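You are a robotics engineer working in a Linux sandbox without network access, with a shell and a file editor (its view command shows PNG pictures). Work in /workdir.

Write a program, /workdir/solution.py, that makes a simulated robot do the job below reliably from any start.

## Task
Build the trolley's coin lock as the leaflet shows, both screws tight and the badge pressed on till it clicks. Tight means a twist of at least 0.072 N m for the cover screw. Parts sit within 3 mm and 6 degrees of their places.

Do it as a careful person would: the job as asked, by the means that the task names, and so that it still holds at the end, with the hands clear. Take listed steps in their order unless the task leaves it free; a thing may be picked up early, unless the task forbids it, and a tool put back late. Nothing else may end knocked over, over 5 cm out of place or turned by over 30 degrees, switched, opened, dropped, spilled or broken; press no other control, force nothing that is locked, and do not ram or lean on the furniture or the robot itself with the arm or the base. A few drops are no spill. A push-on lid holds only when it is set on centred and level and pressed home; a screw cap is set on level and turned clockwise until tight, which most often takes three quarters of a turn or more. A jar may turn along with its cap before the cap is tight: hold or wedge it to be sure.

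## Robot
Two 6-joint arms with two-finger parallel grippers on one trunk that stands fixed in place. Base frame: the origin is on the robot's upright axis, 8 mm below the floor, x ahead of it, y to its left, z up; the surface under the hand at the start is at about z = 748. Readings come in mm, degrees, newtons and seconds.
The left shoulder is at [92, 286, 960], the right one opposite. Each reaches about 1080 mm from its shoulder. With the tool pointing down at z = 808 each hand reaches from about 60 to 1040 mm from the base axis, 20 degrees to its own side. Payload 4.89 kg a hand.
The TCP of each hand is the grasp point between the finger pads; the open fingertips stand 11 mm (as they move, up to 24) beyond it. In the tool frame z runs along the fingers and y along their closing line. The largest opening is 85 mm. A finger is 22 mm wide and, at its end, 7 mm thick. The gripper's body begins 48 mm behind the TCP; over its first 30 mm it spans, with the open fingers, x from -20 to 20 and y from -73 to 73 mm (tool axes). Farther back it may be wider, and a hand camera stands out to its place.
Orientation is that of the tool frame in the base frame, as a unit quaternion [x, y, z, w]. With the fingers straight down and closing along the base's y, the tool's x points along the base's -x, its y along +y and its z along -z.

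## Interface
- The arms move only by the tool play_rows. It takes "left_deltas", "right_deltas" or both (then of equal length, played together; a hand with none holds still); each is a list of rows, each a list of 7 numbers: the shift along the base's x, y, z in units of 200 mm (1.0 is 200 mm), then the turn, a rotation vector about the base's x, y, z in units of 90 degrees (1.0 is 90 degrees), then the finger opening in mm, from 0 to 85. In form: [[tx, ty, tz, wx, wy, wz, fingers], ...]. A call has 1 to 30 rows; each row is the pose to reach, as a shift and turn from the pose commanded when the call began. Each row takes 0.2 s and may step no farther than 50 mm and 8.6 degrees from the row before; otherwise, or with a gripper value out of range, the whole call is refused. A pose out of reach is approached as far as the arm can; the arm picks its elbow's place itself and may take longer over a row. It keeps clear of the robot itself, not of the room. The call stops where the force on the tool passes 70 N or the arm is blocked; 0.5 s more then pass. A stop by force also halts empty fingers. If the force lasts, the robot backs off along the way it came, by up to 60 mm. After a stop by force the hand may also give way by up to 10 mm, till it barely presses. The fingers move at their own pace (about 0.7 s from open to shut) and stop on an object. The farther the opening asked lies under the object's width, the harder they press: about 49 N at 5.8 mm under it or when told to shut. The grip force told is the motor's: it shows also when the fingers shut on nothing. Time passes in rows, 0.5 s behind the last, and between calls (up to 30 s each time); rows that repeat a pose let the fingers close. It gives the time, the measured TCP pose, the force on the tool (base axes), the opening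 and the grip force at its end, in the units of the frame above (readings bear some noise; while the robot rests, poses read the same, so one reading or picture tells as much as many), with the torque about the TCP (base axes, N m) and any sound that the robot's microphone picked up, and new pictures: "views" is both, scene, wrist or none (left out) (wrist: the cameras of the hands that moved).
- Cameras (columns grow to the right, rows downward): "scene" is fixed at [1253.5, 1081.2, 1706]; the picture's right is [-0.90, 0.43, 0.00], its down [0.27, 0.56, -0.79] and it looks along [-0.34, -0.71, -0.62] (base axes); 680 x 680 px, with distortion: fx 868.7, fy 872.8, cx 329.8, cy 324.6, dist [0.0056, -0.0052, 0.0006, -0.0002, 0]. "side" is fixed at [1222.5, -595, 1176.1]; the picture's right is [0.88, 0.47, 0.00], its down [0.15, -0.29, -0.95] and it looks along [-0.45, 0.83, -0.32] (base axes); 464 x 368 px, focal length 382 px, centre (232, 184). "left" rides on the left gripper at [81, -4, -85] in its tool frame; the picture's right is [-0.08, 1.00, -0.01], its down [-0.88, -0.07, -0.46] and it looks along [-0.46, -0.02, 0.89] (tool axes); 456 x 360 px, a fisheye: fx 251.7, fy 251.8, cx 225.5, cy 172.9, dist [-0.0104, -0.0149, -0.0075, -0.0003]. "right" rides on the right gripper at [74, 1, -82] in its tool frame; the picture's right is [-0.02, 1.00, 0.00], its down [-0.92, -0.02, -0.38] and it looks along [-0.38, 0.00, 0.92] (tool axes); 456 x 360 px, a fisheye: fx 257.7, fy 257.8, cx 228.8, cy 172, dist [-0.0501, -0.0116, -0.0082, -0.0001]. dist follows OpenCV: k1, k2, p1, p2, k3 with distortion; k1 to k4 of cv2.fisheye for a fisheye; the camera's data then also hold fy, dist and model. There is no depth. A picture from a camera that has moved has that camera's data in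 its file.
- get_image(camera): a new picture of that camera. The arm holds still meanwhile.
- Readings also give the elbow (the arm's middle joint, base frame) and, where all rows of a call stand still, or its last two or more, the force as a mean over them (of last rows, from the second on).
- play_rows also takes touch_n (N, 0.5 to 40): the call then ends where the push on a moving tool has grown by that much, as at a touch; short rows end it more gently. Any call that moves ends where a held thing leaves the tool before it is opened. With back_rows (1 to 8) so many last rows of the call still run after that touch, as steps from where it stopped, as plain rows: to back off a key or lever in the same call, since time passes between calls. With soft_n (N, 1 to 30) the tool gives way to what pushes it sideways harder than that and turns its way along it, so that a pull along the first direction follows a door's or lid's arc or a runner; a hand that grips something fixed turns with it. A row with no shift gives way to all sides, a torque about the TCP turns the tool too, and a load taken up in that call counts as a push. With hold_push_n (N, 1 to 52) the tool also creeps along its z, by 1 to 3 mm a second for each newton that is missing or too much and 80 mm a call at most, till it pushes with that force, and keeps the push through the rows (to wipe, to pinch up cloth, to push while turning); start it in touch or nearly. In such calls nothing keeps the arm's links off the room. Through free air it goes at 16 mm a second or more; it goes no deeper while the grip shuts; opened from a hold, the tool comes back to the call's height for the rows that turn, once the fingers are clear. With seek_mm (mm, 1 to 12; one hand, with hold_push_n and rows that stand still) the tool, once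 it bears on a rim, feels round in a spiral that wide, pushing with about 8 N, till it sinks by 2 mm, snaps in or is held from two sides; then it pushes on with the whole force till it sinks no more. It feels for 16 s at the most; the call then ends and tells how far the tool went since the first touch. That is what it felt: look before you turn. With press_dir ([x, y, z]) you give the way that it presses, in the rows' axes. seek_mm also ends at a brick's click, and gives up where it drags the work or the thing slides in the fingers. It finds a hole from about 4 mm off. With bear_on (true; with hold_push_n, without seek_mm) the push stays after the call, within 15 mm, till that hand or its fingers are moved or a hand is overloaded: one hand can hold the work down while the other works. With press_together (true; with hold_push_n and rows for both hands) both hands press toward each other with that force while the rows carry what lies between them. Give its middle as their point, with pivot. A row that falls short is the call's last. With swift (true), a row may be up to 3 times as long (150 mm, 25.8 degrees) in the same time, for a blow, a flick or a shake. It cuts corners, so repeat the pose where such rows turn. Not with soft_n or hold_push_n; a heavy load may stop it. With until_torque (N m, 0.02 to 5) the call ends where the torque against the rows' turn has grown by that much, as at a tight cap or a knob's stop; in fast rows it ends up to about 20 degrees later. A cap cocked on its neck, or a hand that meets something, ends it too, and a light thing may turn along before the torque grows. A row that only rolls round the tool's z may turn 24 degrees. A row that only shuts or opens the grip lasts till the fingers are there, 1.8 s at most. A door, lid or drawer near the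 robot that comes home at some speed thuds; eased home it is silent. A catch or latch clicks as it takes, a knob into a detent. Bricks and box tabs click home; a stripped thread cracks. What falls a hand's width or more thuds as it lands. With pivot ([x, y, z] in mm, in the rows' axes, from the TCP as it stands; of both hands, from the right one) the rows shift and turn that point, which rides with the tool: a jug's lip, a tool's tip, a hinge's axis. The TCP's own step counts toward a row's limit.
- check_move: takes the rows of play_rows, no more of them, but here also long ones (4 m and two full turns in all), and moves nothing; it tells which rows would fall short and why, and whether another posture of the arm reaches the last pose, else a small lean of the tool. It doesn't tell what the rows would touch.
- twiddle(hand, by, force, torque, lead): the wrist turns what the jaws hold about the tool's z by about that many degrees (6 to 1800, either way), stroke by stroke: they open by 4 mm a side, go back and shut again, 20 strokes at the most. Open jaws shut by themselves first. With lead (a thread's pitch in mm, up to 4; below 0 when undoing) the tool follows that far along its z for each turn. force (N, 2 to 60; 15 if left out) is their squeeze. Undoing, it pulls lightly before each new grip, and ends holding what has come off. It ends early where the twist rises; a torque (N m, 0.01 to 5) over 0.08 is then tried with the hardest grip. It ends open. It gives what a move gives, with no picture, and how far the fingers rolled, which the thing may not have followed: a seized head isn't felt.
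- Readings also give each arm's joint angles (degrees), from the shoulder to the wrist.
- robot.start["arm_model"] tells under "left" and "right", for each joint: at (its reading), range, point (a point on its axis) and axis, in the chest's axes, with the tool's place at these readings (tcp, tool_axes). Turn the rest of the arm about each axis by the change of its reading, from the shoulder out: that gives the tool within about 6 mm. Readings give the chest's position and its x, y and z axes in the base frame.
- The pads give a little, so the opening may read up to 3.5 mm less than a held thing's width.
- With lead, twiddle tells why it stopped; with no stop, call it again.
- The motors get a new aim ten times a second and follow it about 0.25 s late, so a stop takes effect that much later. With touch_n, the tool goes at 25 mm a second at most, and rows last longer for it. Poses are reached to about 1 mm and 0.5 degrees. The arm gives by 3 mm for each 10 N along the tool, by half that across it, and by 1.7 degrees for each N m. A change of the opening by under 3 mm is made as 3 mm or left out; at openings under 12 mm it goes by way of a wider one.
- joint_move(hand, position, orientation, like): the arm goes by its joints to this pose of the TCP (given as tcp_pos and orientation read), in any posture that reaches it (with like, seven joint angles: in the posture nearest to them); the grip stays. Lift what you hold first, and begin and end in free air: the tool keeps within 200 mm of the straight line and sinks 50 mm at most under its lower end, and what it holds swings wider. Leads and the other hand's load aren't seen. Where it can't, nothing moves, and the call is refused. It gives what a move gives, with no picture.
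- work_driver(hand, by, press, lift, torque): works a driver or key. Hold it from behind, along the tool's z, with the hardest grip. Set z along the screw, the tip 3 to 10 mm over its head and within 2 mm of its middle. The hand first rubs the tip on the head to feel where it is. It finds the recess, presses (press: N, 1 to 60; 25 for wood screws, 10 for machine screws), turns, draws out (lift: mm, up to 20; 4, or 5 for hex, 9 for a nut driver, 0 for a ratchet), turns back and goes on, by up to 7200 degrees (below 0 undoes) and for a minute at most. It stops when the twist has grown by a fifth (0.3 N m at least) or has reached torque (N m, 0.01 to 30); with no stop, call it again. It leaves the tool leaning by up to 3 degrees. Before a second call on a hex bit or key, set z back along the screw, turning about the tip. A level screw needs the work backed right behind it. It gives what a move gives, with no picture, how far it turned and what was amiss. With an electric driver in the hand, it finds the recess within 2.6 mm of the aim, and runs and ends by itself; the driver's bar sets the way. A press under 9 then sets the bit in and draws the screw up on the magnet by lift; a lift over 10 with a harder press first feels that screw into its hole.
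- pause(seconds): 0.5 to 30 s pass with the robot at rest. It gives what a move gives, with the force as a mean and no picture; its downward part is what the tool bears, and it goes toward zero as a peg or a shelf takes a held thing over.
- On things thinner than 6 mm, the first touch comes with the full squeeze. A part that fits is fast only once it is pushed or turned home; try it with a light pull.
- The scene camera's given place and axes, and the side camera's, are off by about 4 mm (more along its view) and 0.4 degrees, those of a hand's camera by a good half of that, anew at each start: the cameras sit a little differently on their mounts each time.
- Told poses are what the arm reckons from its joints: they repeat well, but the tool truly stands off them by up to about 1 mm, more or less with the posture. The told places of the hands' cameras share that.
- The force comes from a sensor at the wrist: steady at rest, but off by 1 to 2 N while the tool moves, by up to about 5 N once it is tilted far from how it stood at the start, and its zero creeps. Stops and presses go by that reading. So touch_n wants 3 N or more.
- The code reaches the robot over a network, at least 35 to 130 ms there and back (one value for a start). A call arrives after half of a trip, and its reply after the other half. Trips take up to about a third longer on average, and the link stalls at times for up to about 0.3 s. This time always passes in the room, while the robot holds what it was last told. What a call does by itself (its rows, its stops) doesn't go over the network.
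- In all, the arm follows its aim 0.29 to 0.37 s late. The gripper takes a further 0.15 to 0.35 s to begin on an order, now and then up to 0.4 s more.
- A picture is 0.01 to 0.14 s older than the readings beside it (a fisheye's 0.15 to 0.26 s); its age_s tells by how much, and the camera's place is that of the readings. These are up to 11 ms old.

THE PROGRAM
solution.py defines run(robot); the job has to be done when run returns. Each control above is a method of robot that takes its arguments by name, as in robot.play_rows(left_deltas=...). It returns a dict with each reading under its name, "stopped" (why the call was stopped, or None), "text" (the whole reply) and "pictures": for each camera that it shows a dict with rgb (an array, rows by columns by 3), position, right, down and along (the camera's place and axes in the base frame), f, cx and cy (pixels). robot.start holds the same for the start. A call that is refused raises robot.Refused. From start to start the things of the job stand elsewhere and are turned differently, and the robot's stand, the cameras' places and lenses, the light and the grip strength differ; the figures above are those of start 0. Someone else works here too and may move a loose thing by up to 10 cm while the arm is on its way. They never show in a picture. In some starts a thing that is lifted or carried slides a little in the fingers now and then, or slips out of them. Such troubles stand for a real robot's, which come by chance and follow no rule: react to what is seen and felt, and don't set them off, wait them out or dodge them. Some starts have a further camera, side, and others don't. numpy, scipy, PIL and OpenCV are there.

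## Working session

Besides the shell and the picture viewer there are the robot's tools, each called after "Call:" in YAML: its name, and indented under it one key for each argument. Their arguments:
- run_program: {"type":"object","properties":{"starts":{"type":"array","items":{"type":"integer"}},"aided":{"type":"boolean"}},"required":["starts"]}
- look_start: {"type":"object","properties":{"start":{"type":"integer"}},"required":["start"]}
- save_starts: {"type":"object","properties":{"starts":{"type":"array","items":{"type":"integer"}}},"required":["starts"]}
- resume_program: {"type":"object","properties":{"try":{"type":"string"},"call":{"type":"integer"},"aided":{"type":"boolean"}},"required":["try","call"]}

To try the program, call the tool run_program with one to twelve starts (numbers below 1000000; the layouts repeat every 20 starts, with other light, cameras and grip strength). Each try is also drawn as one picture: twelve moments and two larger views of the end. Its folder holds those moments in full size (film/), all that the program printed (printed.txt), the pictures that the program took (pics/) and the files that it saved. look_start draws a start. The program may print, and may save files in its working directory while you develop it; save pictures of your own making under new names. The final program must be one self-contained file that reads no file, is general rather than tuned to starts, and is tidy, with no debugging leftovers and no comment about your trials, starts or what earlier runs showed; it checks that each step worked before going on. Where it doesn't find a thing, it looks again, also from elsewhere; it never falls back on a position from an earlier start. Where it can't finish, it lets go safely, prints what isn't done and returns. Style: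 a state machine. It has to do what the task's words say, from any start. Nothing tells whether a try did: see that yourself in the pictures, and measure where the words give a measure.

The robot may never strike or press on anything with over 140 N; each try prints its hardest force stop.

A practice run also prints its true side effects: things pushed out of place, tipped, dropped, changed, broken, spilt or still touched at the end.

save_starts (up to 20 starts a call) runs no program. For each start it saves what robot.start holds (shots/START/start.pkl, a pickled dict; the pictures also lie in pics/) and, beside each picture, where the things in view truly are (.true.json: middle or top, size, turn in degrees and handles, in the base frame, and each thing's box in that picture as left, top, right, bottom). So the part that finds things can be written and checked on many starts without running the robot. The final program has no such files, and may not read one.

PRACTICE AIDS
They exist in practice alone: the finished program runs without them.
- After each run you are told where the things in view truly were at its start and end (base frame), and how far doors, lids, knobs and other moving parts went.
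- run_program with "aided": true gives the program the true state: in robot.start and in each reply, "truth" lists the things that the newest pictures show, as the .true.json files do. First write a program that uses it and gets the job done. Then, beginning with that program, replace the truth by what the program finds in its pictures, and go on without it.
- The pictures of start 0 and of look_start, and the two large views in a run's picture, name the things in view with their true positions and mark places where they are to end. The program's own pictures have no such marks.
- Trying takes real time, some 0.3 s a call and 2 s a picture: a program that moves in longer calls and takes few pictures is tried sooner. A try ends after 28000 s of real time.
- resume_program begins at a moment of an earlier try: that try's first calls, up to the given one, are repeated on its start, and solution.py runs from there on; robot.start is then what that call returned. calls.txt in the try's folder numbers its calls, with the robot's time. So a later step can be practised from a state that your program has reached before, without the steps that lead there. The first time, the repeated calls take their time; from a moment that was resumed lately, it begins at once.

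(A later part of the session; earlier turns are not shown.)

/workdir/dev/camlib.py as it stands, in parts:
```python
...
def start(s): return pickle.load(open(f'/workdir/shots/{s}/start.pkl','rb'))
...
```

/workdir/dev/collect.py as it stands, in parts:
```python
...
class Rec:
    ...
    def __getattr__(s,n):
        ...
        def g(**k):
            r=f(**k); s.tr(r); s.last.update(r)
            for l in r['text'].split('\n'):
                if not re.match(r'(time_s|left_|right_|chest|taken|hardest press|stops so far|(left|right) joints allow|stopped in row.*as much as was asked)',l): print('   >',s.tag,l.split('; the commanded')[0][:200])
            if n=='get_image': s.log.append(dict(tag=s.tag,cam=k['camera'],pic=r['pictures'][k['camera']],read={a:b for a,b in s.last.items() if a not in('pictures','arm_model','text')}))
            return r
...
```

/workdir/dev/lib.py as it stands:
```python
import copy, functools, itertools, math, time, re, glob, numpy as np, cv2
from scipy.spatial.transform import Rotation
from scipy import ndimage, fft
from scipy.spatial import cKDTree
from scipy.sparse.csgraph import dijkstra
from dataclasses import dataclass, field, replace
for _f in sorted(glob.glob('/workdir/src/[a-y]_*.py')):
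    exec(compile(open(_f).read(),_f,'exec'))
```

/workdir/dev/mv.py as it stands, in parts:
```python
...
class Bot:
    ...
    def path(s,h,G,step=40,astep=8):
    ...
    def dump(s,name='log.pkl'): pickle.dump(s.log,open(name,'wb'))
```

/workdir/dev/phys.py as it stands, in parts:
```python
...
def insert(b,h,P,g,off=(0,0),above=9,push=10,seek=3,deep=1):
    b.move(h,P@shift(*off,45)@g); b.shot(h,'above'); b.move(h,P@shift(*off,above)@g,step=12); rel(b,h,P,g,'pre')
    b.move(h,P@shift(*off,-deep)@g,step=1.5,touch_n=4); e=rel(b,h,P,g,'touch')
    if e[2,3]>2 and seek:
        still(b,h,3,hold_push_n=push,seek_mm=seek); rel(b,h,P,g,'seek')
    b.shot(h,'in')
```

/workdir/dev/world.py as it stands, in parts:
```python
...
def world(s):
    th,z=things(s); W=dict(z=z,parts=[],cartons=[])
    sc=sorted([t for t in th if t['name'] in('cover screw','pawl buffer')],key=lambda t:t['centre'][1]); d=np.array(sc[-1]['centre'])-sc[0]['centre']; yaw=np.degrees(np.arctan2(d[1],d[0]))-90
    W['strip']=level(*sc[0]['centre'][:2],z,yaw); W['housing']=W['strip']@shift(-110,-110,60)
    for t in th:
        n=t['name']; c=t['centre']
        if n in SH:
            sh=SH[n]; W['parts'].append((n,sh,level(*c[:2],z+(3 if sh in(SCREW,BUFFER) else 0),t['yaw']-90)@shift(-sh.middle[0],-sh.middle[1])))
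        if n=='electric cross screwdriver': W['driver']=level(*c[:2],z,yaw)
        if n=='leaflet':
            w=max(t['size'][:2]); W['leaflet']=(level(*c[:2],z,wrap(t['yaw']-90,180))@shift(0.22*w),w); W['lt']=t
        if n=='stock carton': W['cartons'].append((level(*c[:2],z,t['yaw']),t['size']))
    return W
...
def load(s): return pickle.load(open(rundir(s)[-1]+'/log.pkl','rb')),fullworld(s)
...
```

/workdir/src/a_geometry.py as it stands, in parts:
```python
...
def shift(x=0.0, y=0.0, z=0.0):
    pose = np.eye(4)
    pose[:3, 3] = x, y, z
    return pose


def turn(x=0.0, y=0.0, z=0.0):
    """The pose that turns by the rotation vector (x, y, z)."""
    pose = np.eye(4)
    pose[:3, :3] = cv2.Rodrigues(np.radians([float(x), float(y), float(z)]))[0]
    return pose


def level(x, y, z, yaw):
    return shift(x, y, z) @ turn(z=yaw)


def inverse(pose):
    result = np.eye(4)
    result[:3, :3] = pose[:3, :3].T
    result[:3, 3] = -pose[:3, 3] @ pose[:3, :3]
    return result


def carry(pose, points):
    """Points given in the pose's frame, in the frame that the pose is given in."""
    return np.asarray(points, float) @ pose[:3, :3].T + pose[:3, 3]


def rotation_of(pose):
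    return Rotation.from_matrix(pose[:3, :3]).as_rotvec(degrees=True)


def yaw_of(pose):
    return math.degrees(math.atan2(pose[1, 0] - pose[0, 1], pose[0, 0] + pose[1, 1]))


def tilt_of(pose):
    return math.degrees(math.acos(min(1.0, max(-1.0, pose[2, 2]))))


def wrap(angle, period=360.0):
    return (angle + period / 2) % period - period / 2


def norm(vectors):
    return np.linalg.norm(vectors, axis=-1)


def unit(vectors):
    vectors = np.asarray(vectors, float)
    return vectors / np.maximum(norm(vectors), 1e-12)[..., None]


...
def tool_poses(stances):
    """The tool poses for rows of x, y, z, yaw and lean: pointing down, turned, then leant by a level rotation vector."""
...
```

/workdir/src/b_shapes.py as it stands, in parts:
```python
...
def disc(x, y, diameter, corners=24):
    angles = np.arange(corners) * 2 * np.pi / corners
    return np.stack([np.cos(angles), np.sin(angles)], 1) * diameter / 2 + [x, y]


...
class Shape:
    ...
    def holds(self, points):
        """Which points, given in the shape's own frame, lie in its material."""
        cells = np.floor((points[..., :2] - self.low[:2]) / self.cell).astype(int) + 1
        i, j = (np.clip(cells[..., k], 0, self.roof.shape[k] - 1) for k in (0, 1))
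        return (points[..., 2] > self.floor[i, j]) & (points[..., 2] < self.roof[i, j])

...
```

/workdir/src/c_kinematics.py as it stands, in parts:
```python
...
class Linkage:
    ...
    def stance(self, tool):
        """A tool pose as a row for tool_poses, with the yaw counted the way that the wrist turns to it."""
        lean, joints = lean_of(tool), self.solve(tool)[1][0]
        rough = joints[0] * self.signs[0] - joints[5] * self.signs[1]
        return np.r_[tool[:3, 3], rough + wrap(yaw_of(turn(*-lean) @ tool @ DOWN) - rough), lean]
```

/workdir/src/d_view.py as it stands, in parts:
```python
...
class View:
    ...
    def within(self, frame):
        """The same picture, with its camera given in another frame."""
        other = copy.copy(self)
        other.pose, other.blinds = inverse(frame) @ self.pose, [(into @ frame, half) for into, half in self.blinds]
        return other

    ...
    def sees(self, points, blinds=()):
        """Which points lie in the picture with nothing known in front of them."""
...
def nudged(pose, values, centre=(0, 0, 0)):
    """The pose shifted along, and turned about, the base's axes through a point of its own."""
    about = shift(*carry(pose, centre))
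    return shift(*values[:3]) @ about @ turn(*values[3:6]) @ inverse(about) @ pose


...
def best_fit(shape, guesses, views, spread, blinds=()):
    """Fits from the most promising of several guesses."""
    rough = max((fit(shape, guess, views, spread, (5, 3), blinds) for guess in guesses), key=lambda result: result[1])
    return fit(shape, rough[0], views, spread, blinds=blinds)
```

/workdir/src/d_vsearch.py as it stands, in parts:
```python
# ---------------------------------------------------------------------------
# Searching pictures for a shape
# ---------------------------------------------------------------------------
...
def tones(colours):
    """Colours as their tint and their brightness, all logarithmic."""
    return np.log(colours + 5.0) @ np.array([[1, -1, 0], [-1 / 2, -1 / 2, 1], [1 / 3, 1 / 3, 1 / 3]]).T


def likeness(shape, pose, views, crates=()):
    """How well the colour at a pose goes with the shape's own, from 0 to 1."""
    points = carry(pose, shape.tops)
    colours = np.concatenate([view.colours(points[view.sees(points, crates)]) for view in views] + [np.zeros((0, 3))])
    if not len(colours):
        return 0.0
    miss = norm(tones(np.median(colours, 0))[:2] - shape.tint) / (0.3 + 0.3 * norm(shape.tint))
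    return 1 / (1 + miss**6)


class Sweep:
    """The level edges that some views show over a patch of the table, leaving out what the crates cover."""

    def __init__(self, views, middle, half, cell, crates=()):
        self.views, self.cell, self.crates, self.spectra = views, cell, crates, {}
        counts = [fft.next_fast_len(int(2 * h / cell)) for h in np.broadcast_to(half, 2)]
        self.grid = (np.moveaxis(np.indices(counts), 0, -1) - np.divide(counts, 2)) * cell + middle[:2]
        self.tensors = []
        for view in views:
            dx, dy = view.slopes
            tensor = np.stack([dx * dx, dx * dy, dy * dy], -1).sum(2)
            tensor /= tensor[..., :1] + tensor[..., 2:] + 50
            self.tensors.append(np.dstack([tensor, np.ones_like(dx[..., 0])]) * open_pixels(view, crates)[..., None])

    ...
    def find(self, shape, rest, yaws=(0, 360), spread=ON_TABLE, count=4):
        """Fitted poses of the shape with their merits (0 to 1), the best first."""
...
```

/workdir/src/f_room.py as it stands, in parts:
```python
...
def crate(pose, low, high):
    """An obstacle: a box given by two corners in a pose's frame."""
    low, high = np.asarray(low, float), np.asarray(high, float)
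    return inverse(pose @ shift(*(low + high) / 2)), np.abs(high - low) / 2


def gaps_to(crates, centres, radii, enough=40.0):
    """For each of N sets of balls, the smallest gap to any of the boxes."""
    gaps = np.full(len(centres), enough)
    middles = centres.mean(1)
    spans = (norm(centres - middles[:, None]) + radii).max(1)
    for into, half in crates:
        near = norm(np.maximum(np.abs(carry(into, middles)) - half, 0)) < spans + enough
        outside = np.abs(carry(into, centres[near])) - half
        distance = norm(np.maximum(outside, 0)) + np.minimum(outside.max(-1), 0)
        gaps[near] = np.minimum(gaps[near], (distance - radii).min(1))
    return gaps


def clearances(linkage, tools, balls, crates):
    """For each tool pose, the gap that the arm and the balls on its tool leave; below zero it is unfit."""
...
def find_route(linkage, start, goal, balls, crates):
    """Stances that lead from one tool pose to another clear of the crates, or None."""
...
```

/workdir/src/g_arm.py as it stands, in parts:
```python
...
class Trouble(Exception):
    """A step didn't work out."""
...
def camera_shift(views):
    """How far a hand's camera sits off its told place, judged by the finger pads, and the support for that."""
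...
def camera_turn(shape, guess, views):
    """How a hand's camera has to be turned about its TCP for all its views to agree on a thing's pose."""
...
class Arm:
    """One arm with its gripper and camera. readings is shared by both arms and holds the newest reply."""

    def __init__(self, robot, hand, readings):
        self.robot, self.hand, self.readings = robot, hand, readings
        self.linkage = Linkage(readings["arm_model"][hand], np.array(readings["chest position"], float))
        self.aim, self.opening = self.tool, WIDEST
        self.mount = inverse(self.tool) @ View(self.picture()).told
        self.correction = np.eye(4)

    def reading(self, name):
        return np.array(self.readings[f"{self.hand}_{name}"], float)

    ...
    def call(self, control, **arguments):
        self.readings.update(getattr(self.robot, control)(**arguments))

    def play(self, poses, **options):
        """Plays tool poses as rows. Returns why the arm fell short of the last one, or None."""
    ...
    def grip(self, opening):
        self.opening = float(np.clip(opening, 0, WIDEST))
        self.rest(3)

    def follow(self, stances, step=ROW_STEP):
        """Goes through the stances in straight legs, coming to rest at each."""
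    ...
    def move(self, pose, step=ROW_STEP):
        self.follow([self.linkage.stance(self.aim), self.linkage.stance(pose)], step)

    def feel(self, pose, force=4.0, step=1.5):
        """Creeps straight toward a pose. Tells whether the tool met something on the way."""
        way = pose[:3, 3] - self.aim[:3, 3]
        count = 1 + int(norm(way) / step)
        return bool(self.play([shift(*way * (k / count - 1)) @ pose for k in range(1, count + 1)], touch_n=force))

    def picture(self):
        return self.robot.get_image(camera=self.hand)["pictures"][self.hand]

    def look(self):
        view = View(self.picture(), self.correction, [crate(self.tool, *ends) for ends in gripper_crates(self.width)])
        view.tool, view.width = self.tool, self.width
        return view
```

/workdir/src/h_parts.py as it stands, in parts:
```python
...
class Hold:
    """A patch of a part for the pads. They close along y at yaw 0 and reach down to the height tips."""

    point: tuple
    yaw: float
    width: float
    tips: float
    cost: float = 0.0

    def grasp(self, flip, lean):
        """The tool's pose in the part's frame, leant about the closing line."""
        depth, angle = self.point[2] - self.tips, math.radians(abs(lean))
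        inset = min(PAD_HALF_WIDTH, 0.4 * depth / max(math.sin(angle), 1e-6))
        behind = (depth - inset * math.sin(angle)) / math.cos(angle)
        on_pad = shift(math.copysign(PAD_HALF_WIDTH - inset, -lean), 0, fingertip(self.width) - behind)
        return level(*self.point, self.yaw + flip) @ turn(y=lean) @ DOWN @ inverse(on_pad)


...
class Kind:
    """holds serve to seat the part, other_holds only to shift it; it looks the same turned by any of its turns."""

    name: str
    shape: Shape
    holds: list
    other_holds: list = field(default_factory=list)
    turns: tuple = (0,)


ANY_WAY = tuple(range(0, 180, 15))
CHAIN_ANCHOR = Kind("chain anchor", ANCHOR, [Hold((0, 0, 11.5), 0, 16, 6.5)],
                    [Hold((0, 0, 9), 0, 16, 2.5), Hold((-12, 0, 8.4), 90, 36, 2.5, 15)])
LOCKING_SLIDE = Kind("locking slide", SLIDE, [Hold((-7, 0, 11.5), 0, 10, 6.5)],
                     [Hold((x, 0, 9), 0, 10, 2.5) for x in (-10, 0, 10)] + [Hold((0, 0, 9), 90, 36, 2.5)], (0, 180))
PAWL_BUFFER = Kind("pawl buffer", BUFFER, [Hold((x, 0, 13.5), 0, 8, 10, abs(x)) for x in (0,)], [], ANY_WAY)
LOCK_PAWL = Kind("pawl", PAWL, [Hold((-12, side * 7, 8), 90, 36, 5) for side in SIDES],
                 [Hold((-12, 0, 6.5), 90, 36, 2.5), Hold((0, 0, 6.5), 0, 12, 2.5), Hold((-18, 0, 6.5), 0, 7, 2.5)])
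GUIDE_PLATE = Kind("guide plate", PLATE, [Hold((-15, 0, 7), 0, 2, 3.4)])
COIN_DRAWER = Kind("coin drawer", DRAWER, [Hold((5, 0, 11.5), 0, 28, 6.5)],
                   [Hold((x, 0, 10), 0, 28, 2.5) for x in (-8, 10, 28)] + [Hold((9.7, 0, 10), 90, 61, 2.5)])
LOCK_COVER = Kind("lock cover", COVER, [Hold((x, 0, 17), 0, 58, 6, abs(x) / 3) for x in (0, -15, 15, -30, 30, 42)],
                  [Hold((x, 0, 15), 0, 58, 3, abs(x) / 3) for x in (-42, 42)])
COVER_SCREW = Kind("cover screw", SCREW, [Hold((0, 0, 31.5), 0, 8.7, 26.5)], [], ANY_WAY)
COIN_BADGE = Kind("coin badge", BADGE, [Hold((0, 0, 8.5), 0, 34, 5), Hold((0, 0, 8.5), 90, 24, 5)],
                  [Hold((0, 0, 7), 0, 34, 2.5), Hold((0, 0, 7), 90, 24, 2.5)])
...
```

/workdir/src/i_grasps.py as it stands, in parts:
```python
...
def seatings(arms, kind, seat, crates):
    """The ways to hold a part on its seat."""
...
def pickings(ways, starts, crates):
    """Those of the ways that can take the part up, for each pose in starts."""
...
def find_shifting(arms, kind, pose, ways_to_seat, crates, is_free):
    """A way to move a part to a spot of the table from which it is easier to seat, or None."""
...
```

View /workdir/tmp/a.png

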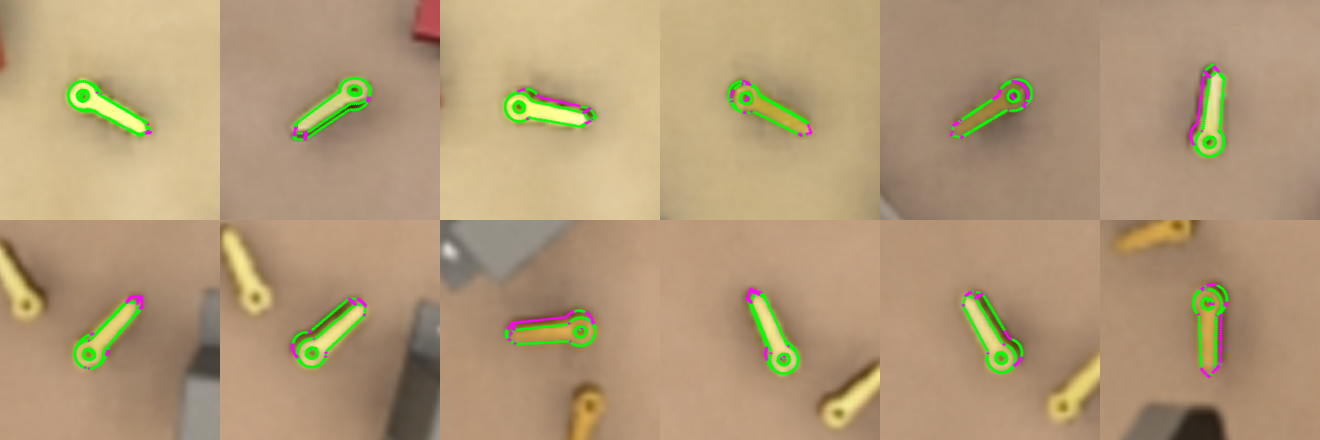

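```bash
cd /workdir && python3 - <<'E'
p='src/d_vsearch.py'; s=open(p).read()
s=s.replace('''    miss = norm(tones(np.median(colours, 0))[:2] - shape.tint) / (0.3 + 0.3 * norm(shape.tint))
    return 1 / (1 + miss**6)''','''    miss = norm(tones(np.median(colours, 0))[:2] - np.outer(np.linspace(0.5, 1.3, 9), shape.tint)).min()
    return 1 / (1 + (miss / 0.3) ** 6)''').replace('''goes with the shape's own, from 0 to 1.''','''goes with the shape's own, also where a gleam pales it, from 0 to 1.''')
open(p,'w').write(s)
p='src/a_geometry.py'; s=open(p).read()
s=s.replace('''def wrap(''','''def upright(pose, point=(0, 0, 0)):
    """The pose set upright about a point of its own."""
    return level(*carry(pose, point), yaw_of(pose)) @ shift(*np.negative(point))


def wrap(''')
open(p,'w').write(s)
p='src/f_room.py'; s=open(p).read()
s=s.replace('''def gaps_to(''','''def crates_for(shape, pose, margin=0.0):
    return [crate(pose, np.r_[outline.min(0), low] - margin, np.r_[outline.max(0), high] + margin)
            for outline, low, high, adds in shape.prisms if adds]


def gaps_to(''')
s+='''

def find_viewpoint(linkage, camera, target, distance, like, balls, crates):
    """A tool pose, oriented about like another, from which the camera looks down on a point; or None."""
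    out, liked = unit(target[:2] - linkage.base[:2]), linkage.stance(like)
    heading = math.degrees(math.atan2(out[1], out[0]))
    stances = np.array([liked] + [(0, 0, 0, heading + yaw, lean * out[1], -lean * out[0])
                                  for yaw in range(-170, 171, 17) for lean in (-12, 0, 10, 20, 30, 40)])
    turns, found = tool_poses(stances)[:, :3, :3], []
    for angle, stretch in itertools.product((5, 20, 35), (1, 1.25, 1.6)):
        ray, tools = turn(y=-angle)[:3, 2], tool_poses(stances)
        tools[:, :3, 3] = target - turns @ (camera + ray * distance * stretch)
        gaps = clearances(linkage, tools, balls, crates)
        costs = (np.degrees(np.arccos(np.clip(-turns[:, 2] @ ray, -1, 1))) + 60 * (stretch - 1) + np.maximum(0, 10 - gaps)
                 + 0.3 * np.abs(stances[:, 3] - liked[3]) + 0.6 * norm(stances[:, 4:] - liked[4:]))
        found += list(zip(costs[gaps > 2], tools[gaps > 2]))
    return min(found, key=lambda entry: entry[0], default=(0, None))[1]
'''
open(p,'w').write(s)
p='src/g_arm.py'; s=open(p).read()
s=s.replace('''        self.correction = np.eye(4)

''','''        self.side = np.sign(self.linkage.base[1])
        self.correction, self.sounds = np.eye(4), ""

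''')
s=s.replace('''        self.readings.update(getattr(self.robot, control)(**arguments))
''','''        self.readings.update(getattr(self.robot, control)(**arguments))
        self.sounds += " ".join(line for line in self.readings["text"].splitlines() if line.startswith("sound"))
''')
open(p,'w').write(s)
E
cat > src/j_bench.py <<'E'
# ---------------------------------------------------------------------------
# What is known of the table and the things on it
# ---------------------------------------------------------------------------

CONVINCING = 0.4
FACING = (-45, 45)
LEVEL = (3, 3, 3, 0.01, 0.01, 3)
WORK_AREA = (330, 480)


@dataclass(eq=False)
class Part:
    """pose is where the part was last seen, and seat its place in the housing once it is built in."""

    kind: Kind
    pose: np.ndarray
    known: bool = False
    seat: np.ndarray = None

    @property
    def middle(self):
        return carry(self.pose, self.kind.shape.middle)


def best_of(found, name):
    pose, merit = max(found, key=lambda entry: entry[1], default=(None, 0))
    if merit < CONVINCING:
        raise Trouble(f"the {name} wasn't found")
    return pose


def find_housing(views):
    sweep = Sweep(views, (780, 100), WORK_AREA, 2.5)
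    return best_of([entry for z in (780, 795, 810, 825) for entry in sweep.find(HOUSING, shift(z=z), FACING, LEVEL, 2)],
                   "housing")


def find_leaflet(views, foot):
    """The leaflet's pose at the middle of its lower edge, and its width; foot is the table under the housing."""
    sweep, rest = Sweep(views, foot[:2, 3] - [200, 0], WORK_AREA, 4), shift(z=foot[2, 3] + 4) @ LEAFLET_SLOPE
    board = best_of([fit(shape, guess, views, (6, 6, 0.5, 0.01, 0.01, 3))
                     for shape in map(leaflet_shape, range(360, 490, 8))
                     for guess, _ in sweep.guesses(shape, rest, FACING, 1)], "leaflet")
    across = np.arange(-400, 400, 2.0)
    points = carry(board, [[(x, y, 0) for y in across] for x in range(-250, 0, 4)])
    paper, shown = 0, 0.1
    for view in views:
        seen, colours = view.sees(points), tones(view.colours(points))
        inner = colours[seen & (np.abs(across) < 130)]
        if len(inner) > 500:
            alike = norm((colours - np.median(inner, 0)) / [0.06, 0.08, 0.3]) < 1
            paper, shown = paper + (seen & alike).sum(0), shown + seen.sum(0)
    gain = np.cumsum(paper / shown - 0.3)
    last = np.argmax(gain - np.minimum.accumulate(gain))
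    first = np.argmin(gain[:last + 1])
    return board @ shift(y=(across[first] + across[last]) / 2), max(across[last] - across[first], 380)


class Bench:
    """The fixtures and the parts, as first found in some views from above."""

    def __init__(self, housing, views):
        self.housing = fit(HOUSING, housing, views, LEVEL)[0]
        sweep = Sweep(views, housing[:2, 3], WORK_AREA, 2.5)
        self.strip = best_of(sweep.find(STRIP, shift(z=self.table), FACING), "strip with the screws")
        self.socket = best_of(sweep.find(DRIVER, shift(z=self.table + 6), FACING), "screwdriver")
        self.driver = Part(SCREWDRIVER, self.socket, True)
        board, width = find_leaflet(views, self.housing @ shift(z=-FLOOR_HEIGHT))
        block = level(*self.socket[:2, 3], self.table, yaw_of(housing))
        self.furniture = [
            crate(board, (-0.72 * width, -width / 2 - 3, -9), (4, width / 2 + 3, 1)),
            crate(board @ inverse(LEAFLET_SLOPE), (-0.46 * width, -width / 2, -4), (0, width / 2, 0)),
            crate(block, (-36, -54, 0), (36, 138, 70)), crate(block, (-17, 68, 0), (17, 102, 196)),
            crate(self.housing, (-20, -114, -60), (20, 114, -11)), *crates_for(STRIP, self.strip),
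            *[crate(self.housing, (-42, side * 81, -60), (42, side * 114, -54)) for side in SIDES]]
        self.parts = [Part(kind, self.strip @ shift(0, y, 3), True)
                      for kind, y in ((COVER_SCREW, 0), (COVER_SCREW, 45), (PAWL_BUFFER, 90), (PAWL_BUFFER, 135))]
        self.parts += [Part(kind, self.housing) for kind in (
            LOCK_COVER, COIN_DRAWER, COIN_BADGE, GUIDE_PLATE, CHAIN_ANCHOR, LOCKING_SLIDE, LOCK_PAWL, LOCK_PAWL)]
        self.search(views, housing[:2, 3], WORK_AREA)

    @property
    def table(self):
        return self.housing[2, 3] - FLOOR_HEIGHT

    def loose(self, kind=None):
        return [part for part in self.parts if part.seat is None and kind in (None, part.kind)]

    def part_crates(self, without=None, margin=0.0):
        return [box for part in [*self.parts, self.driver] if part.known and part is not without
                for box in crates_for(part.kind.shape, part.pose, margin)]

    def things(self, without=None):
        return self.furniture + crates_for(HOUSING, self.housing) + self.part_crates(without)

    def obstacles(self, without=None, headroom=0.0):
        return self.things(without) + [crate(shift(z=self.table), (250, -1200, -100), (1500, 1200, headroom))]

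    def measure_housing(self, views, blinds=()):
        """Fits the housing anew, so that it is known as the looking arm reckons places just now."""
        pose, support = fit(HOUSING, self.housing, views, (0.7, 0.7, 0.5, 0.01, 0.01, 0.2),
                            blinds=[*blinds, *self.part_crates(margin=1)])
        if support > CONVINCING:
            for part in self.parts:
                if part.seat is not None:
                    part.pose = pose @ inverse(self.housing) @ part.pose
            self.housing = pose

    def confirm(self, part, views):
        """Fits a part anew near where it was. Tells whether it is still there."""
        shape, blinds = part.kind.shape, self.things(part)
        moves = [(x, y, 0, 0, 0, yaw) for x, y in [(0, 0), *disc(0, 0, 5, 4)] for yaw in (0, 180)[:3 - len(part.kind.turns[:2])]]
        guesses = [nudged(part.pose, move, shape.middle) for move in moves]
        pose, support = best_fit(shape, guesses, views, (3, 3, 0.7, part.kind.sway, part.kind.sway, 5), blinds)
        part.known = support * likeness(shape, pose, views, blinds) > CONVINCING
        if part.known:
            part.pose = pose
        return part.known

    def review(self, view):
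        """Checks the loose parts that a view should show, and searches it for those that have gone."""
        for part in self.loose():
            if part.known and norm(part.middle - view.eye) < 330:
                if view.sees(carry(part.pose, part.kind.shape.tops), self.things(part)).all():
                    if not self.confirm(part, [view]):
                        self.search([view], part.middle, 150)

    def search(self, views, middle, half):
        """Searches a patch of the table for all the parts whose places aren't known."""
        sweep = Sweep(views, middle, half, 1.5 if np.max(half) > 250 else 1.0, self.things())
        for part in self.loose():
            if not part.known:
                sweep.crates = self.things()
                for pose, merit in sweep.find(part.kind.shape, shift(z=self.table))[:1]:
                    if merit > CONVINCING:
                        part.pose, part.known = pose, True

    def is_free(self, part, pose):
        """Whether a part may be set down at a pose."""
        points = carry(pose, part.kind.shape.points[::9])
        return norm(points.mean(0) - self.housing[:3, 3]) < 300 and gaps_to(self.things(part), points[None], 0)[0] > 18
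E
cat > src/k_hands.py <<'E'
# ---------------------------------------------------------------------------
# The two arms at the bench: one works while the other waits aside
# ---------------------------------------------------------------------------

PARKING = (480, 430, 1150, 0, 0, 0)
SURVEY = [((560, 380, 1150, 0, 0, 0), 85), ((700, 330, 1110, 0, 0, 0), 50), ((700, 120, 1110, 0, 0, 0), 20),
          ((780, 60, 1110, 120, 0, -8), 85), ((800, 150, 1110, 135, 0, -20), 85), ((820, 330, 1110, 150, 0, -20), 85),
          (PARKING, 85)]
HEADROOM = 38.0
IN_HAND = (0.5, 0.3, 0.3, 0.5, 0.7, 0.5)
SLID = (4, 0.5, 3, 1, 8, 1)


def own_side(arm, stance):
    """The tool pose for a stance that is given for the left arm."""
    return tool_poses(np.multiply(stance, (1, arm.side, 1, arm.side, arm.side, 1)))[0]


class Hands:
    """arm is the working one; it holds the part load at the pose in_hand in its tool's frame."""

    def __init__(self, robot):
        readings = dict(robot.start)
        self.arms = [Arm(robot, hand, readings) for hand in ("left", "right")]
        self.arm, self.bench = self.arms[0], None
        self.load = self.in_hand = self.way = None

    def survey(self):
        """Looks over the table with both hands, sets their cameras right, and finds the things."""
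        views = {arm: [] for arm in self.arms}
        for arm in self.arms:
            arm.move(shift(z=max(0, PARKING[2] - arm.aim[2, 3])) @ arm.aim)
            arm.move(own_side(arm, PARKING))
        for arm in self.arms:
            for stance, arm.opening in SURVEY:
                arm.move(own_side(arm, stance))
                views[arm].append(arm.look())
            arm.correct(best_of([camera_shift(views[arm][:3])], "pair of finger pads"), views[arm])
        all_views = sum(views.values(), [])
        housing = find_housing(all_views)
        for arm in self.arms:
            arm.correct(arm.correction @ camera_turn(HOUSING, housing, views[arm]), views[arm])
        self.bench = Bench(housing, all_views)
        self.bench.measure_housing([self.look_at(housing[:3, 3])])

    def use(self, arm):
        if arm is not self.arm:
            self.park()
            self.arm = arm

    def park(self):
        self.go(own_side(self.arm, PARKING))

    def balls(self):
        """Balls that cover the working gripper, as it is and as it is told to open, and its load."""
        balls = [self.arm.balls()]
        if self.load:
            points = self.load.kind.shape.points
            balls.append(np.insert(carry(self.in_hand, points[::1 + len(points) // 60]), 3, 2.0, 1))
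        else:
            balls.append(self.arm.balls(self.arm.opening))
        return np.concatenate(balls)

    def go(self, pose):
        route = find_route(self.arm.linkage, self.arm.aim, pose, self.balls(), self.bench.obstacles(headroom=HEADROOM))
        if route is None:
            raise Trouble(f"the {self.arm.hand} arm has no clear route")
        self.arm.follow(route)

    def rise(self, height=HOVER):
        self.arm.move(shift(z=height) @ self.arm.aim, step=12)

    def look_at(self, target, distance=185.0, like=None):
        arm = self.arm
        pose = find_viewpoint(arm.linkage, arm.mount[:3, 3], target, distance, arm.aim if like is None else like,
                              self.balls(), self.bench.obstacles(headroom=HEADROOM))
        if pose is None:
            raise Trouble(f"the {arm.hand} camera can't get near enough")
        self.go(pose)
        return arm.look()

    def take(self, part, way):
        """Grips a part from the hover over it, and lifts it."""
        arm, tool = self.arm, way.start @ way.grasp
        if arm.feel(shift(z=5) @ tool, 7, step=4) or arm.feel(tool, 7):
            raise Trouble(f"the fingers met something beside the {part.kind.name}")
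        arm.grip(way.hold.width - way.hold.squeeze)
        if not -5 < arm.width - way.hold.width < 2.5 or arm.reading("finger_force") < 5:
            raise Trouble(f"the {part.kind.name} wasn't gripped")
        x, _, z = (inverse(tool) @ arm.tool)[:3, 3]
        self.load, self.way, self.in_hand, part.known = part, way, inverse(way.grasp @ shift(x, 0, z)), False
        self.rise()

    def measure_load(self, view):
        """Finds how the load sits between the fingers now."""
        shape, views = self.load.kind.shape, [view.within(view.tool)]
        held, support = fit(shape, self.in_hand, views, IN_HAND)
        moves = itertools.product((-6, -3, 0, 3, 6), [0], (0, 4), [0], (-8, 0, 8), [0])
        slid, slid_support = best_fit(shape, [nudged(self.in_hand, move, self.way.hold.point) for move in moves], views, SLID)
        self.in_hand = best_of([(held, support + 0.08), (slid, slid_support)], f"{self.load.kind.name} in the fingers")

    def lower(self, goal, entry):
        """Lowers the load onto a goal that it enters at some height. Returns how far it stays above it."""
        arm, tool = self.arm, goal @ inverse(self.in_hand)
        arm.move(shift(z=entry + 4) @ tool, step=12)
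        arm.feel(shift(z=-1.5) @ tool)
        return arm.tool[2, 3] - tool[2, 3]

    def release(self):
        part, arm = self.load, self.arm
        part.pose, part.known, self.load = arm.tool @ self.in_hand, True, None
        arm.grip(max(self.way.hold.width + RELEASE_PLAY, LEAST_OPENING))
        self.rise()
E
cat > src/m_job.py <<'E'
# ---------------------------------------------------------------------------
# The job, as a state machine: each state does one thing and returns the next
# ---------------------------------------------------------------------------


class Job:
    def __init__(self, robot):
        self.robot, self.hands = robot, Hands(robot)
        self.steps = list(STEPS)
        self.part = self.way = None
        self.shifts = self.troubles = 0

    @property
    def bench(self):
        return self.hands.bench

    def run(self):
        state = self.survey
        while state:
            try:
                state = state()
            except (Trouble, self.robot.Refused) as trouble:
                print(f"Trouble: {trouble}")
                self.troubles += 1
                state = self.recover if self.troubles < 4 else None

    def survey(self):
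        self.hands.survey()
        return self.next_step

    def next_step(self):
        self.shifts = self.troubles = 0
        return self.plan if len(self.steps) > 1 else self.finish

    def plan(self):
        """Picks the part for this step and a way to seat it, or else to shift it to a handier spot."""
        (kind, seat), bench, arms = self.steps[0], self.bench, self.hands.arms
        parts = [part for part in bench.loose(kind) if part.known]
        if not parts:
            return self.seek_part
        direct = []
        for part in parts:
            ways = seatings(arms, kind, bench.housing @ seat, bench.obstacles(part))
            starts = [upright(part.pose, kind.holds[0].point) @ turn(z=angle) for angle in kind.turns]
            direct += [(way, part) for way in pickings(ways, starts, bench.obstacles(part))[:1]]
        self.way, self.part = min(direct, key=lambda entry: entry[0].cost, default=(None, parts[-1]))
        self.seating = True
        if self.way is None or self.way.cost > 25 + 10 * self.shifts:
            shifting = find_shifting(arms, kind, upright(self.part.pose), ways, bench.obstacles(self.part),
                                     functools.partial(bench.is_free, self.part))
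            if shifting:
                self.way, self.seating = shifting, False
        if self.way is None:
            raise Trouble(f"the {kind.name} can't be reached")
        return self.approach

    def seek_part(self):
        raise Trouble("lost")

    def approach(self):
        """Looks at the part from above and from the hover, where it is then taken."""
        hands, part, way = self.hands, self.part, self.way
        planned = part.pose
        hands.use(way.arm)
        hands.arm.opening = way.opening
        first = hands.look_at(part.middle, like=way.start @ way.grasp)
        self.bench.review(first)
        if not part.known or not alike(planned, part.pose, part.kind):
            return self.plan
        hands.go(shift(z=HOVER) @ followed(way, part, planned).start @ way.grasp)
        second = hands.arm.look()
        if not self.bench.confirm(part, [second]) or not self.bench.confirm(part, [first, second]):
            return self.plan
        hands.take(part, followed(way, part, planned))
        return self.seat if self.seating else self.set_down

    def set_down(self):
        hands, goal = self.hands, self.way.goal
        hands.measure_load(hands.arm.look())
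        hands.go(shift(z=HOVER) @ goal @ inverse(hands.in_hand))
        hands.lower(goal, 4)
        hands.release()
        self.shifts += 1
        self.bench.review(hands.look_at(self.part.middle))
        return self.plan

    def seat(self):
        hands, bench, (kind, seat) = self.hands, self.bench, self.steps[0]
        angle = min(kind.turns, key=lambda a: abs(wrap(yaw_of(self.way.goal) - yaw_of(bench.housing @ seat) - a)))
        view = hands.look_at(bench.housing[:3, 3], 200, like=self.way.goal @ self.way.grasp)
        hands.measure_load(view)
        bench.measure_housing([view], crates_for(kind.shape, view.tool @ hands.in_hand, 1))
        goal = bench.housing @ seat @ turn(z=angle)
        hands.go(shift(z=HOVER) @ goal @ inverse(hands.in_hand))
        hands.measure_load(hands.arm.look())
        if hands.lower(goal, kind.entry) > 1.5:
            hands.arm.rest(3, hold_push_n=10, seek_mm=3)
            if (hands.arm.tool @ hands.in_hand)[2, 3] - goal[2, 3] > 1.5:
                raise Trouble(f"the {kind.name} didn't go in")
        hands.release()
        return self.inspect

    def inspect(self):
        bench, part, (kind, seat) = self.bench, self.part, self.steps[0]
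        view = self.hands.look_at(part.middle, 160)
        bench.measure_housing([view])
        guesses = [part.pose, bench.housing @ seat]
        part.pose = best_of([best_fit(kind.shape, guesses, [view], (2, 2, 1, 1, 1, 4), bench.things(part))], kind.name)
        part.seat = self.steps.pop(0)[1]
        return self.next_step

    def recover(self):
        hands = self.hands
        if not hands.load:
            hands.arm.grip(self.way.opening)
        hands.rise()
        return (self.seat if self.seating else self.set_down) if hands.load else self.plan

    def finish(self):
        self.hands.park()


def alike(before, now, kind):
    return norm(carry(before, kind.shape.middle) - carry(now, kind.shape.middle)) < 4 and (
        kind.turns is ANY_WAY or abs(wrap(yaw_of(now) - yaw_of(before))) < 6)


def followed(way, part, planned):
    """The way, moved along with its part from the pose that it was planned for."""
    before, now = carry(planned, way.hold.point), carry(part.pose, way.hold.point)
    angle = 0 if part.kind.turns is ANY_WAY else wrap(yaw_of(part.pose) - yaw_of(planned))
    return replace(way, start=level(*now, angle) @ shift(*-before) @ way.start)


def run(robot):
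    Job(robot).run()
E
python3 - <<'E'
p='/workdir/src/h_parts.py'; s=open(p).read()
s=s.replace('''    cost: float = 0.0

''','''    cost: float = 0.0
    squeeze: float = 7.0

''')
s=s.replace('''    turns: tuple = (0,)
''','''    turns: tuple = (0,)
    entry: float = POCKET_DEPTH
    sway: float = 0.01
''')
s=s.replace("[Hold((x, 0, 13.5), 0, 8, 10, abs(x)) for x in (0,)]","[Hold((0, 0, 13.5), 0, 8, 10)]")
s=s.replace("90, 36, 5) for side","90, 36, 5, squeeze=3) for side").replace("Hold((-12, 0, 6.5), 90, 36, 2.5)","Hold((-12, 0, 6.5), 90, 36, 2.5, squeeze=3)").replace("0, 7, 2.5)])","0, 7, 2.5)],\n                 entry=16)")
s=s.replace("0, 2, 3.4)])","0, 2, 3.4)], entry=6)").replace("for x in (-42, 42)])","for x in (-42, 42)], entry=20)").replace("26.5)], [], ANY_WAY)","26.5)], [], ANY_WAY, entry=24.5, sway=3)")
s=s.replace('''
STEPS =''','''SCREWDRIVER = Kind("screwdriver", DRIVER, [Hold((0, 0, 185), 0, 42, 163, squeeze=42)], sway=1)

STEPS =''')
open(p,'w').write(s)
p='/workdir/src/g_arm.py'; s=open(p).read()
s=s.replace('''    def look(self):''','''    def correct(self, correction, views):
        """Takes up a correction of the camera's place, also for views already taken."""
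        self.correction = correction
        for view in views:
            view.pose = view.told @ correction

    def look(self):''')
open(p,'w').write(s)
E
cat > dev/trace.py <<'E'
"""runs the production job with logging: trace.txt (detail), log.pkl (pictures), fits.pkl"""
import lib,pickle,os,time,traceback,builtins
from lib import *
np.set_printoptions(suppress=True,precision=1,linewidth=200)
F=None; LOG=[]; FITS=[]; N=[0]; LAST={}; T0=time.time()
def tr(*a): print(*a,file=F,flush=True)
def f1(v): return '('+','.join(f'{x:.1f}'.replace('-0.0','0').replace('0.0','0') if abs(x)<.05 else f'{x:.1f}' for x in v)+')'
def d6(e): return f1(e[:3,3])+f1(rotation_of(e))
SKIP=r'(time_s|left_|right_|chest|taken|hardest press|stops so far|(left|right) joints allow|stopped in row.*as much as was asked|mean force)'
class Rec:
    def __init__(s,r): s.r=r; s.start=r.start; s.Refused=r.Refused; LAST.update(r.start)
    def __getattr__(s,n):
        if n.startswith('__'): raise AttributeError(n)
        f=getattr(s.r,n)
        def g(**k):
            N[0]+=1; r=f(**k); LAST.update(r)
            for l in r['text'].split('\n'):
                if not re.match(SKIP,l): tr('    >',l.split('; the commanded')[0][:330])
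            if n=='get_image':
                p=r['pictures'][k['camera']]; LOG.append(dict(tag=LAST.get('tag'),call=N[0],cam=k['camera'],pic=p,read={a:b for a,b in LAST.items() if a not in('pictures','arm_model','text')}))
            return r
        return g
def wrapm(cls,name,fn):
    old=getattr(cls,name); setattr(cls,name,functools.wraps(old)(lambda s,*a,**k:fn(old,s,*a,**k)))
_fit=lib.fit; SUP=[]
def fit2(shape,guess,views,spread,reaches=(4,3,2,1.5),blinds=()):
    r=_fit(shape,guess,views,spread,reaches,blinds)
    if len(reaches)>2: SUP.append(r)
    return r
lib.fit=fit2
def name(sh): return next((k for k,v in vars(lib).items() if v is sh),None)
def rec(sh,T,views,what): FITS.extend(dict(view=v.idx,cam=v.pose,shape=name(sh),pose=T,what=what) for v in views)
def look(old,s): v=old(s); v.idx=len(LOG)-1; return v
wrapm(Arm,'look',look)
def mh(old,s,views,*a):
    H=s.housing; r=old(s,views,*a); tr(f'  #{views[-1].idx} housing {SUP[-1][1]:.2f}',d6(inverse(H)@s.housing)); rec(HOUSING,s.housing,views,'housing'); return r
wrapm(Bench,'measure_housing',mh)
def cf(old,s,part,views,*a):
    P=part.pose; r=old(s,part,views,*a)
    if part is JOB.part or not r: tr(f'  #{views[-1].idx} confirm {part.kind.name} {SUP[-1][1]:.2f}','' if r else 'GONE',d6(inverse(P)@SUP[-1][0])); rec(part.kind.shape,SUP[-1][0],views[-1:],'confirm')
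    return r
wrapm(Bench,'confirm',cf)
def se(old,s,views,*a):
    u=[p for p in s.loose() if not p.known]; r=old(s,views,*a); tr('  search',*[f'{p.kind.name.split()[-1]}'+(f'{p.middle[:2].round().astype(int)}{yaw_of(p.pose):.0f}/{tilt_of(p.pose):.0f}' if p.known else ' MISSING') for p in u])
    for p in u:
        if p.known: rec(p.kind.shape,p.pose,views[-1:],'search')
    return r
wrapm(Bench,'search',se)
def ml(old,s,view):
    P=s.in_hand; k=len(SUP); sh=s.load.kind.shape
    try: return old(s,view)
    finally:
        tr(f'  #{view.idx} load w{view.width:.1f}',*[f'{su:.2f}'+f1(T[:3,3]-P[:3,3])+f1(rotation_of(T@inverse(P))) for T,su in SUP[k:]]); rec(sh,view.tool@s.in_hand,[view],'load')
wrapm(Hands,'measure_load',ml)
def tk(old,s,part,way):
    tr(f'  take {way.arm.hand} cost {way.cost:.0f} stance',way.arm.linkage.stance(way.start@way.grasp).round().astype(int),way.hold.point)
    try: return old(s,part,way)
    finally: tr(f'  w {s.arm.width:.1f}/{way.hold.width} F {s.arm.reading("finger_force")}',f1((inverse(s.in_hand@way.grasp))[:3,3]) if s.load else '')
wrapm(Hands,'take',tk)
def lo(old,s,goal,*a,**k):
    r=old(s,goal,*a,**k); LAST['goal']=goal; tr('  lower',d6(inverse(goal)@s.arm.tool@s.in_hand),'F',f1(s.arm.reading('force'))); return r
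wrapm(Hands,'lower',lo)
def rl(old,s,*a,**k):
    if 'goal' in LAST: tr('  release',d6(inverse(LAST['goal'])@s.arm.tool@s.in_hand),'F',f1(s.arm.reading('force')))
    return old(s,*a,**k)
wrapm(Hands,'release',rl)
class P(pickle.Pickler):
    def persistent_id(s,o):
        if isinstance(o,Rec): return 'robot'
        if isinstance(o,(Kind,Shape)): return name(o)
        if isinstance(o,dict) and 'time_s' in o: return 'readings'
def state(old,s,*a):
    n=old.__name__; k=s.steps[0][0].name if s.steps else ''; LAST['tag']=f'{n} {k}'
    if n!='next_step': tr(f'{n} {k} call {N[0]} t {LAST["time_s"]:.0f}')
    if n in('next_step','recover','drive'):
        with open(f'state{N[0]}.pkl','wb') as f: P(f).dump((s,n))
    part=s.part; seat=s.steps[0][1] if s.steps else None
    try: return old(s,*a)
    except Exception as e: tr('  TROUBLE',e); raise
    finally:
        if n=='inspect': tr(f'  #{len(LOG)-1} seated {SUP[-1][1]:.2f}',d6(inverse(s.bench.housing@seat)@part.pose)); FITS.append(dict(FITS[-1],shape=name(part.kind.shape),pose=part.pose,what='inspect'))
import inspect as _i
for n,f in list(vars(Job).items()):
    if _i.isfunction(f) and n not in('__init__','run') and not n.startswith('_'): wrapm(Job,n,state)
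def main(robot,resume=None,body=None):
    global F,JOB
    F=open('trace.txt','w'); R=Rec(robot)
    try:
        if resume:
            rd=dict(robot.start)
            class U(pickle.Unpickler):
                def persistent_load(s,k): return R if k=='robot' else rd if k=='readings' else getattr(lib,k)
            JOB,n=U(open(resume,'rb')).load(); JOB.survey=getattr(JOB,n); N[0]=int(re.findall(r'state(\d+)',resume)[0])
        else: JOB=Job(R)
        body(JOB) if body else JOB.run()
    finally:
        pickle.dump(LOG,open('log.pkl','wb')); pickle.dump(FITS,open('fits.pkl','wb')); tr(f'END calls {N[0]} pics {len(LOG)} t {LAST["time_s"]:.0f} real {time.time()-T0:.0f}')
E
mv dev/trace.py dev/tracer.py
cat > solution.py <<'E'
import sys; sys.path.insert(0,'/workdir/dev')
import tracer
def run(robot): tracer.main(robot)
E
cd dev && python3 -c "import tracer"; grep -rh "sound" /workdir/runs/*/printed.txt | sort | uniq -c | head -5
```

```text
(no output)
```

Call:
run_program:
  starts: [42]
  aided: true

```text
start 42: the program ran to its end; ended at 246 s after 101 calls; force stops 0; side effects: none; picture: runs/015_start42/film.png
truly, at the start (base frame, mm): coin drawer middle [884.0, 201.0, 739.0], turned 73.0 degrees; locking slide middle [801.0, -5.0, 739.0], turned -63.0 degrees; chain anchor middle [889.0, -154.0, 739.0], turned 115.0 degrees; pawl buffer middle [799.0, 437.0, 743.0], turned 104.0 degrees; pawl middle [843.0, 100.0, 737.0], turned 122.0 degrees; pawl buffer middle [788.0, 481.0, 743.0], turned 104.0 degrees; pawl middle [728.0, 54.0, 737.0], turned 81.0 degrees; guide plate middle [893.0, -37.0, 737.0], turned 137.0 degrees; lock cover middle [669.0, 400.0, 745.0], turned 114.0 degrees; cover screw middle [820.0, 350.0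, 751.0], turned 104.0 degrees; cover screw middle [810.0, 393.0, 751.0], turned 104.0 degrees; coin badge middle [843.0, 515.0, 737.0], turned 69.0 degrees; electric cross screwdriver middle [627.0, 516.0, 891.0], turned 104.0 degrees; leaflet middle [527.0, 96.0, 869.0], turned 97.0 degrees; way bar (green end pushed in: it drives in; red: o middle [631.0, 517.0, 840.0], slid to 5.0 (shut -5.0, open 5.0); cross screwdriver middle [604.0, 598.0, 833.0], turned 104.0 degrees
truly, at the end (base frame, mm): coin drawer middle [884.0, 201.0, 739.0], turned 73.0 degrees; locking slide middle [796.0, 5.0, 739.0], turned -64.0 degrees; chain anchor middle [685.0, 203.0, 794.0], turned 104.0 degrees; pawl buffer middle [799.0, 437.0, 743.0], turned 104.0 degrees; pawl middle [843.0, 100.0, 737.0], turned 122.0 degrees; pawl buffer middle [788.0, 481.0, 743.0], turned 104.0 degrees; pawl middle [728.0, 54.0, 737.0], turned 81.0 degrees; guide plate middle [893.0, -37.0, 737.0], turned 137.0 degrees; lock cover middle [669.0, 400.0, 745.0], turned 114.0 degrees; cover screw middle [820.0, 350.0, 751.0], turned 104.0 degrees; cover screw middle [810.0, 393.0, 751.0], turned 104.0 degrees; coin badge middle [843.0, 515.0, 737.0], turned 69.0 degrees; leaflet middle [527.0, 96.0, 869.0], turned 97.0 degrees; electric cross screwdriver middle [627.0, 516.0, 891.0], turned 104.0 degrees; way bar (green end pushed in: it drives in; red: o middle [631.0, 517.0, 840.0], slid to 5.0 (shut -5.0, open 5.0); electric cross screwdriver shaft middle [626.0, 516.0, 787.0], turned to 0.0 degrees (shut 0.0, open 360.0)
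truly, parts that move: way bar (green end pushed in: it drives in; red: o slides from -5 (shut) to 5 (open) mm: 5 at the start, 5 to 5 on the way, 5 at the end; electric cross screwdriver shaft turns from 0 (shut) to 360 (open) degrees: 0 at the start, 0 to 0 on the way, 0 at the end
Trouble: the chain anchor didn't go in
Trouble: the chain anchor didn't go in
Trouble: the chain anchor didn't go in
Trouble: the left arm was stopped (stopped in row 4 (left hand): the held thing left the tool; the commanded pose is now the measured one)
Trouble: the locking slide in the fingers wasn't found
Trouble: the locking slide in the fingers wasn't found
Trouble: the locking slide in the fingers wasn't found
```

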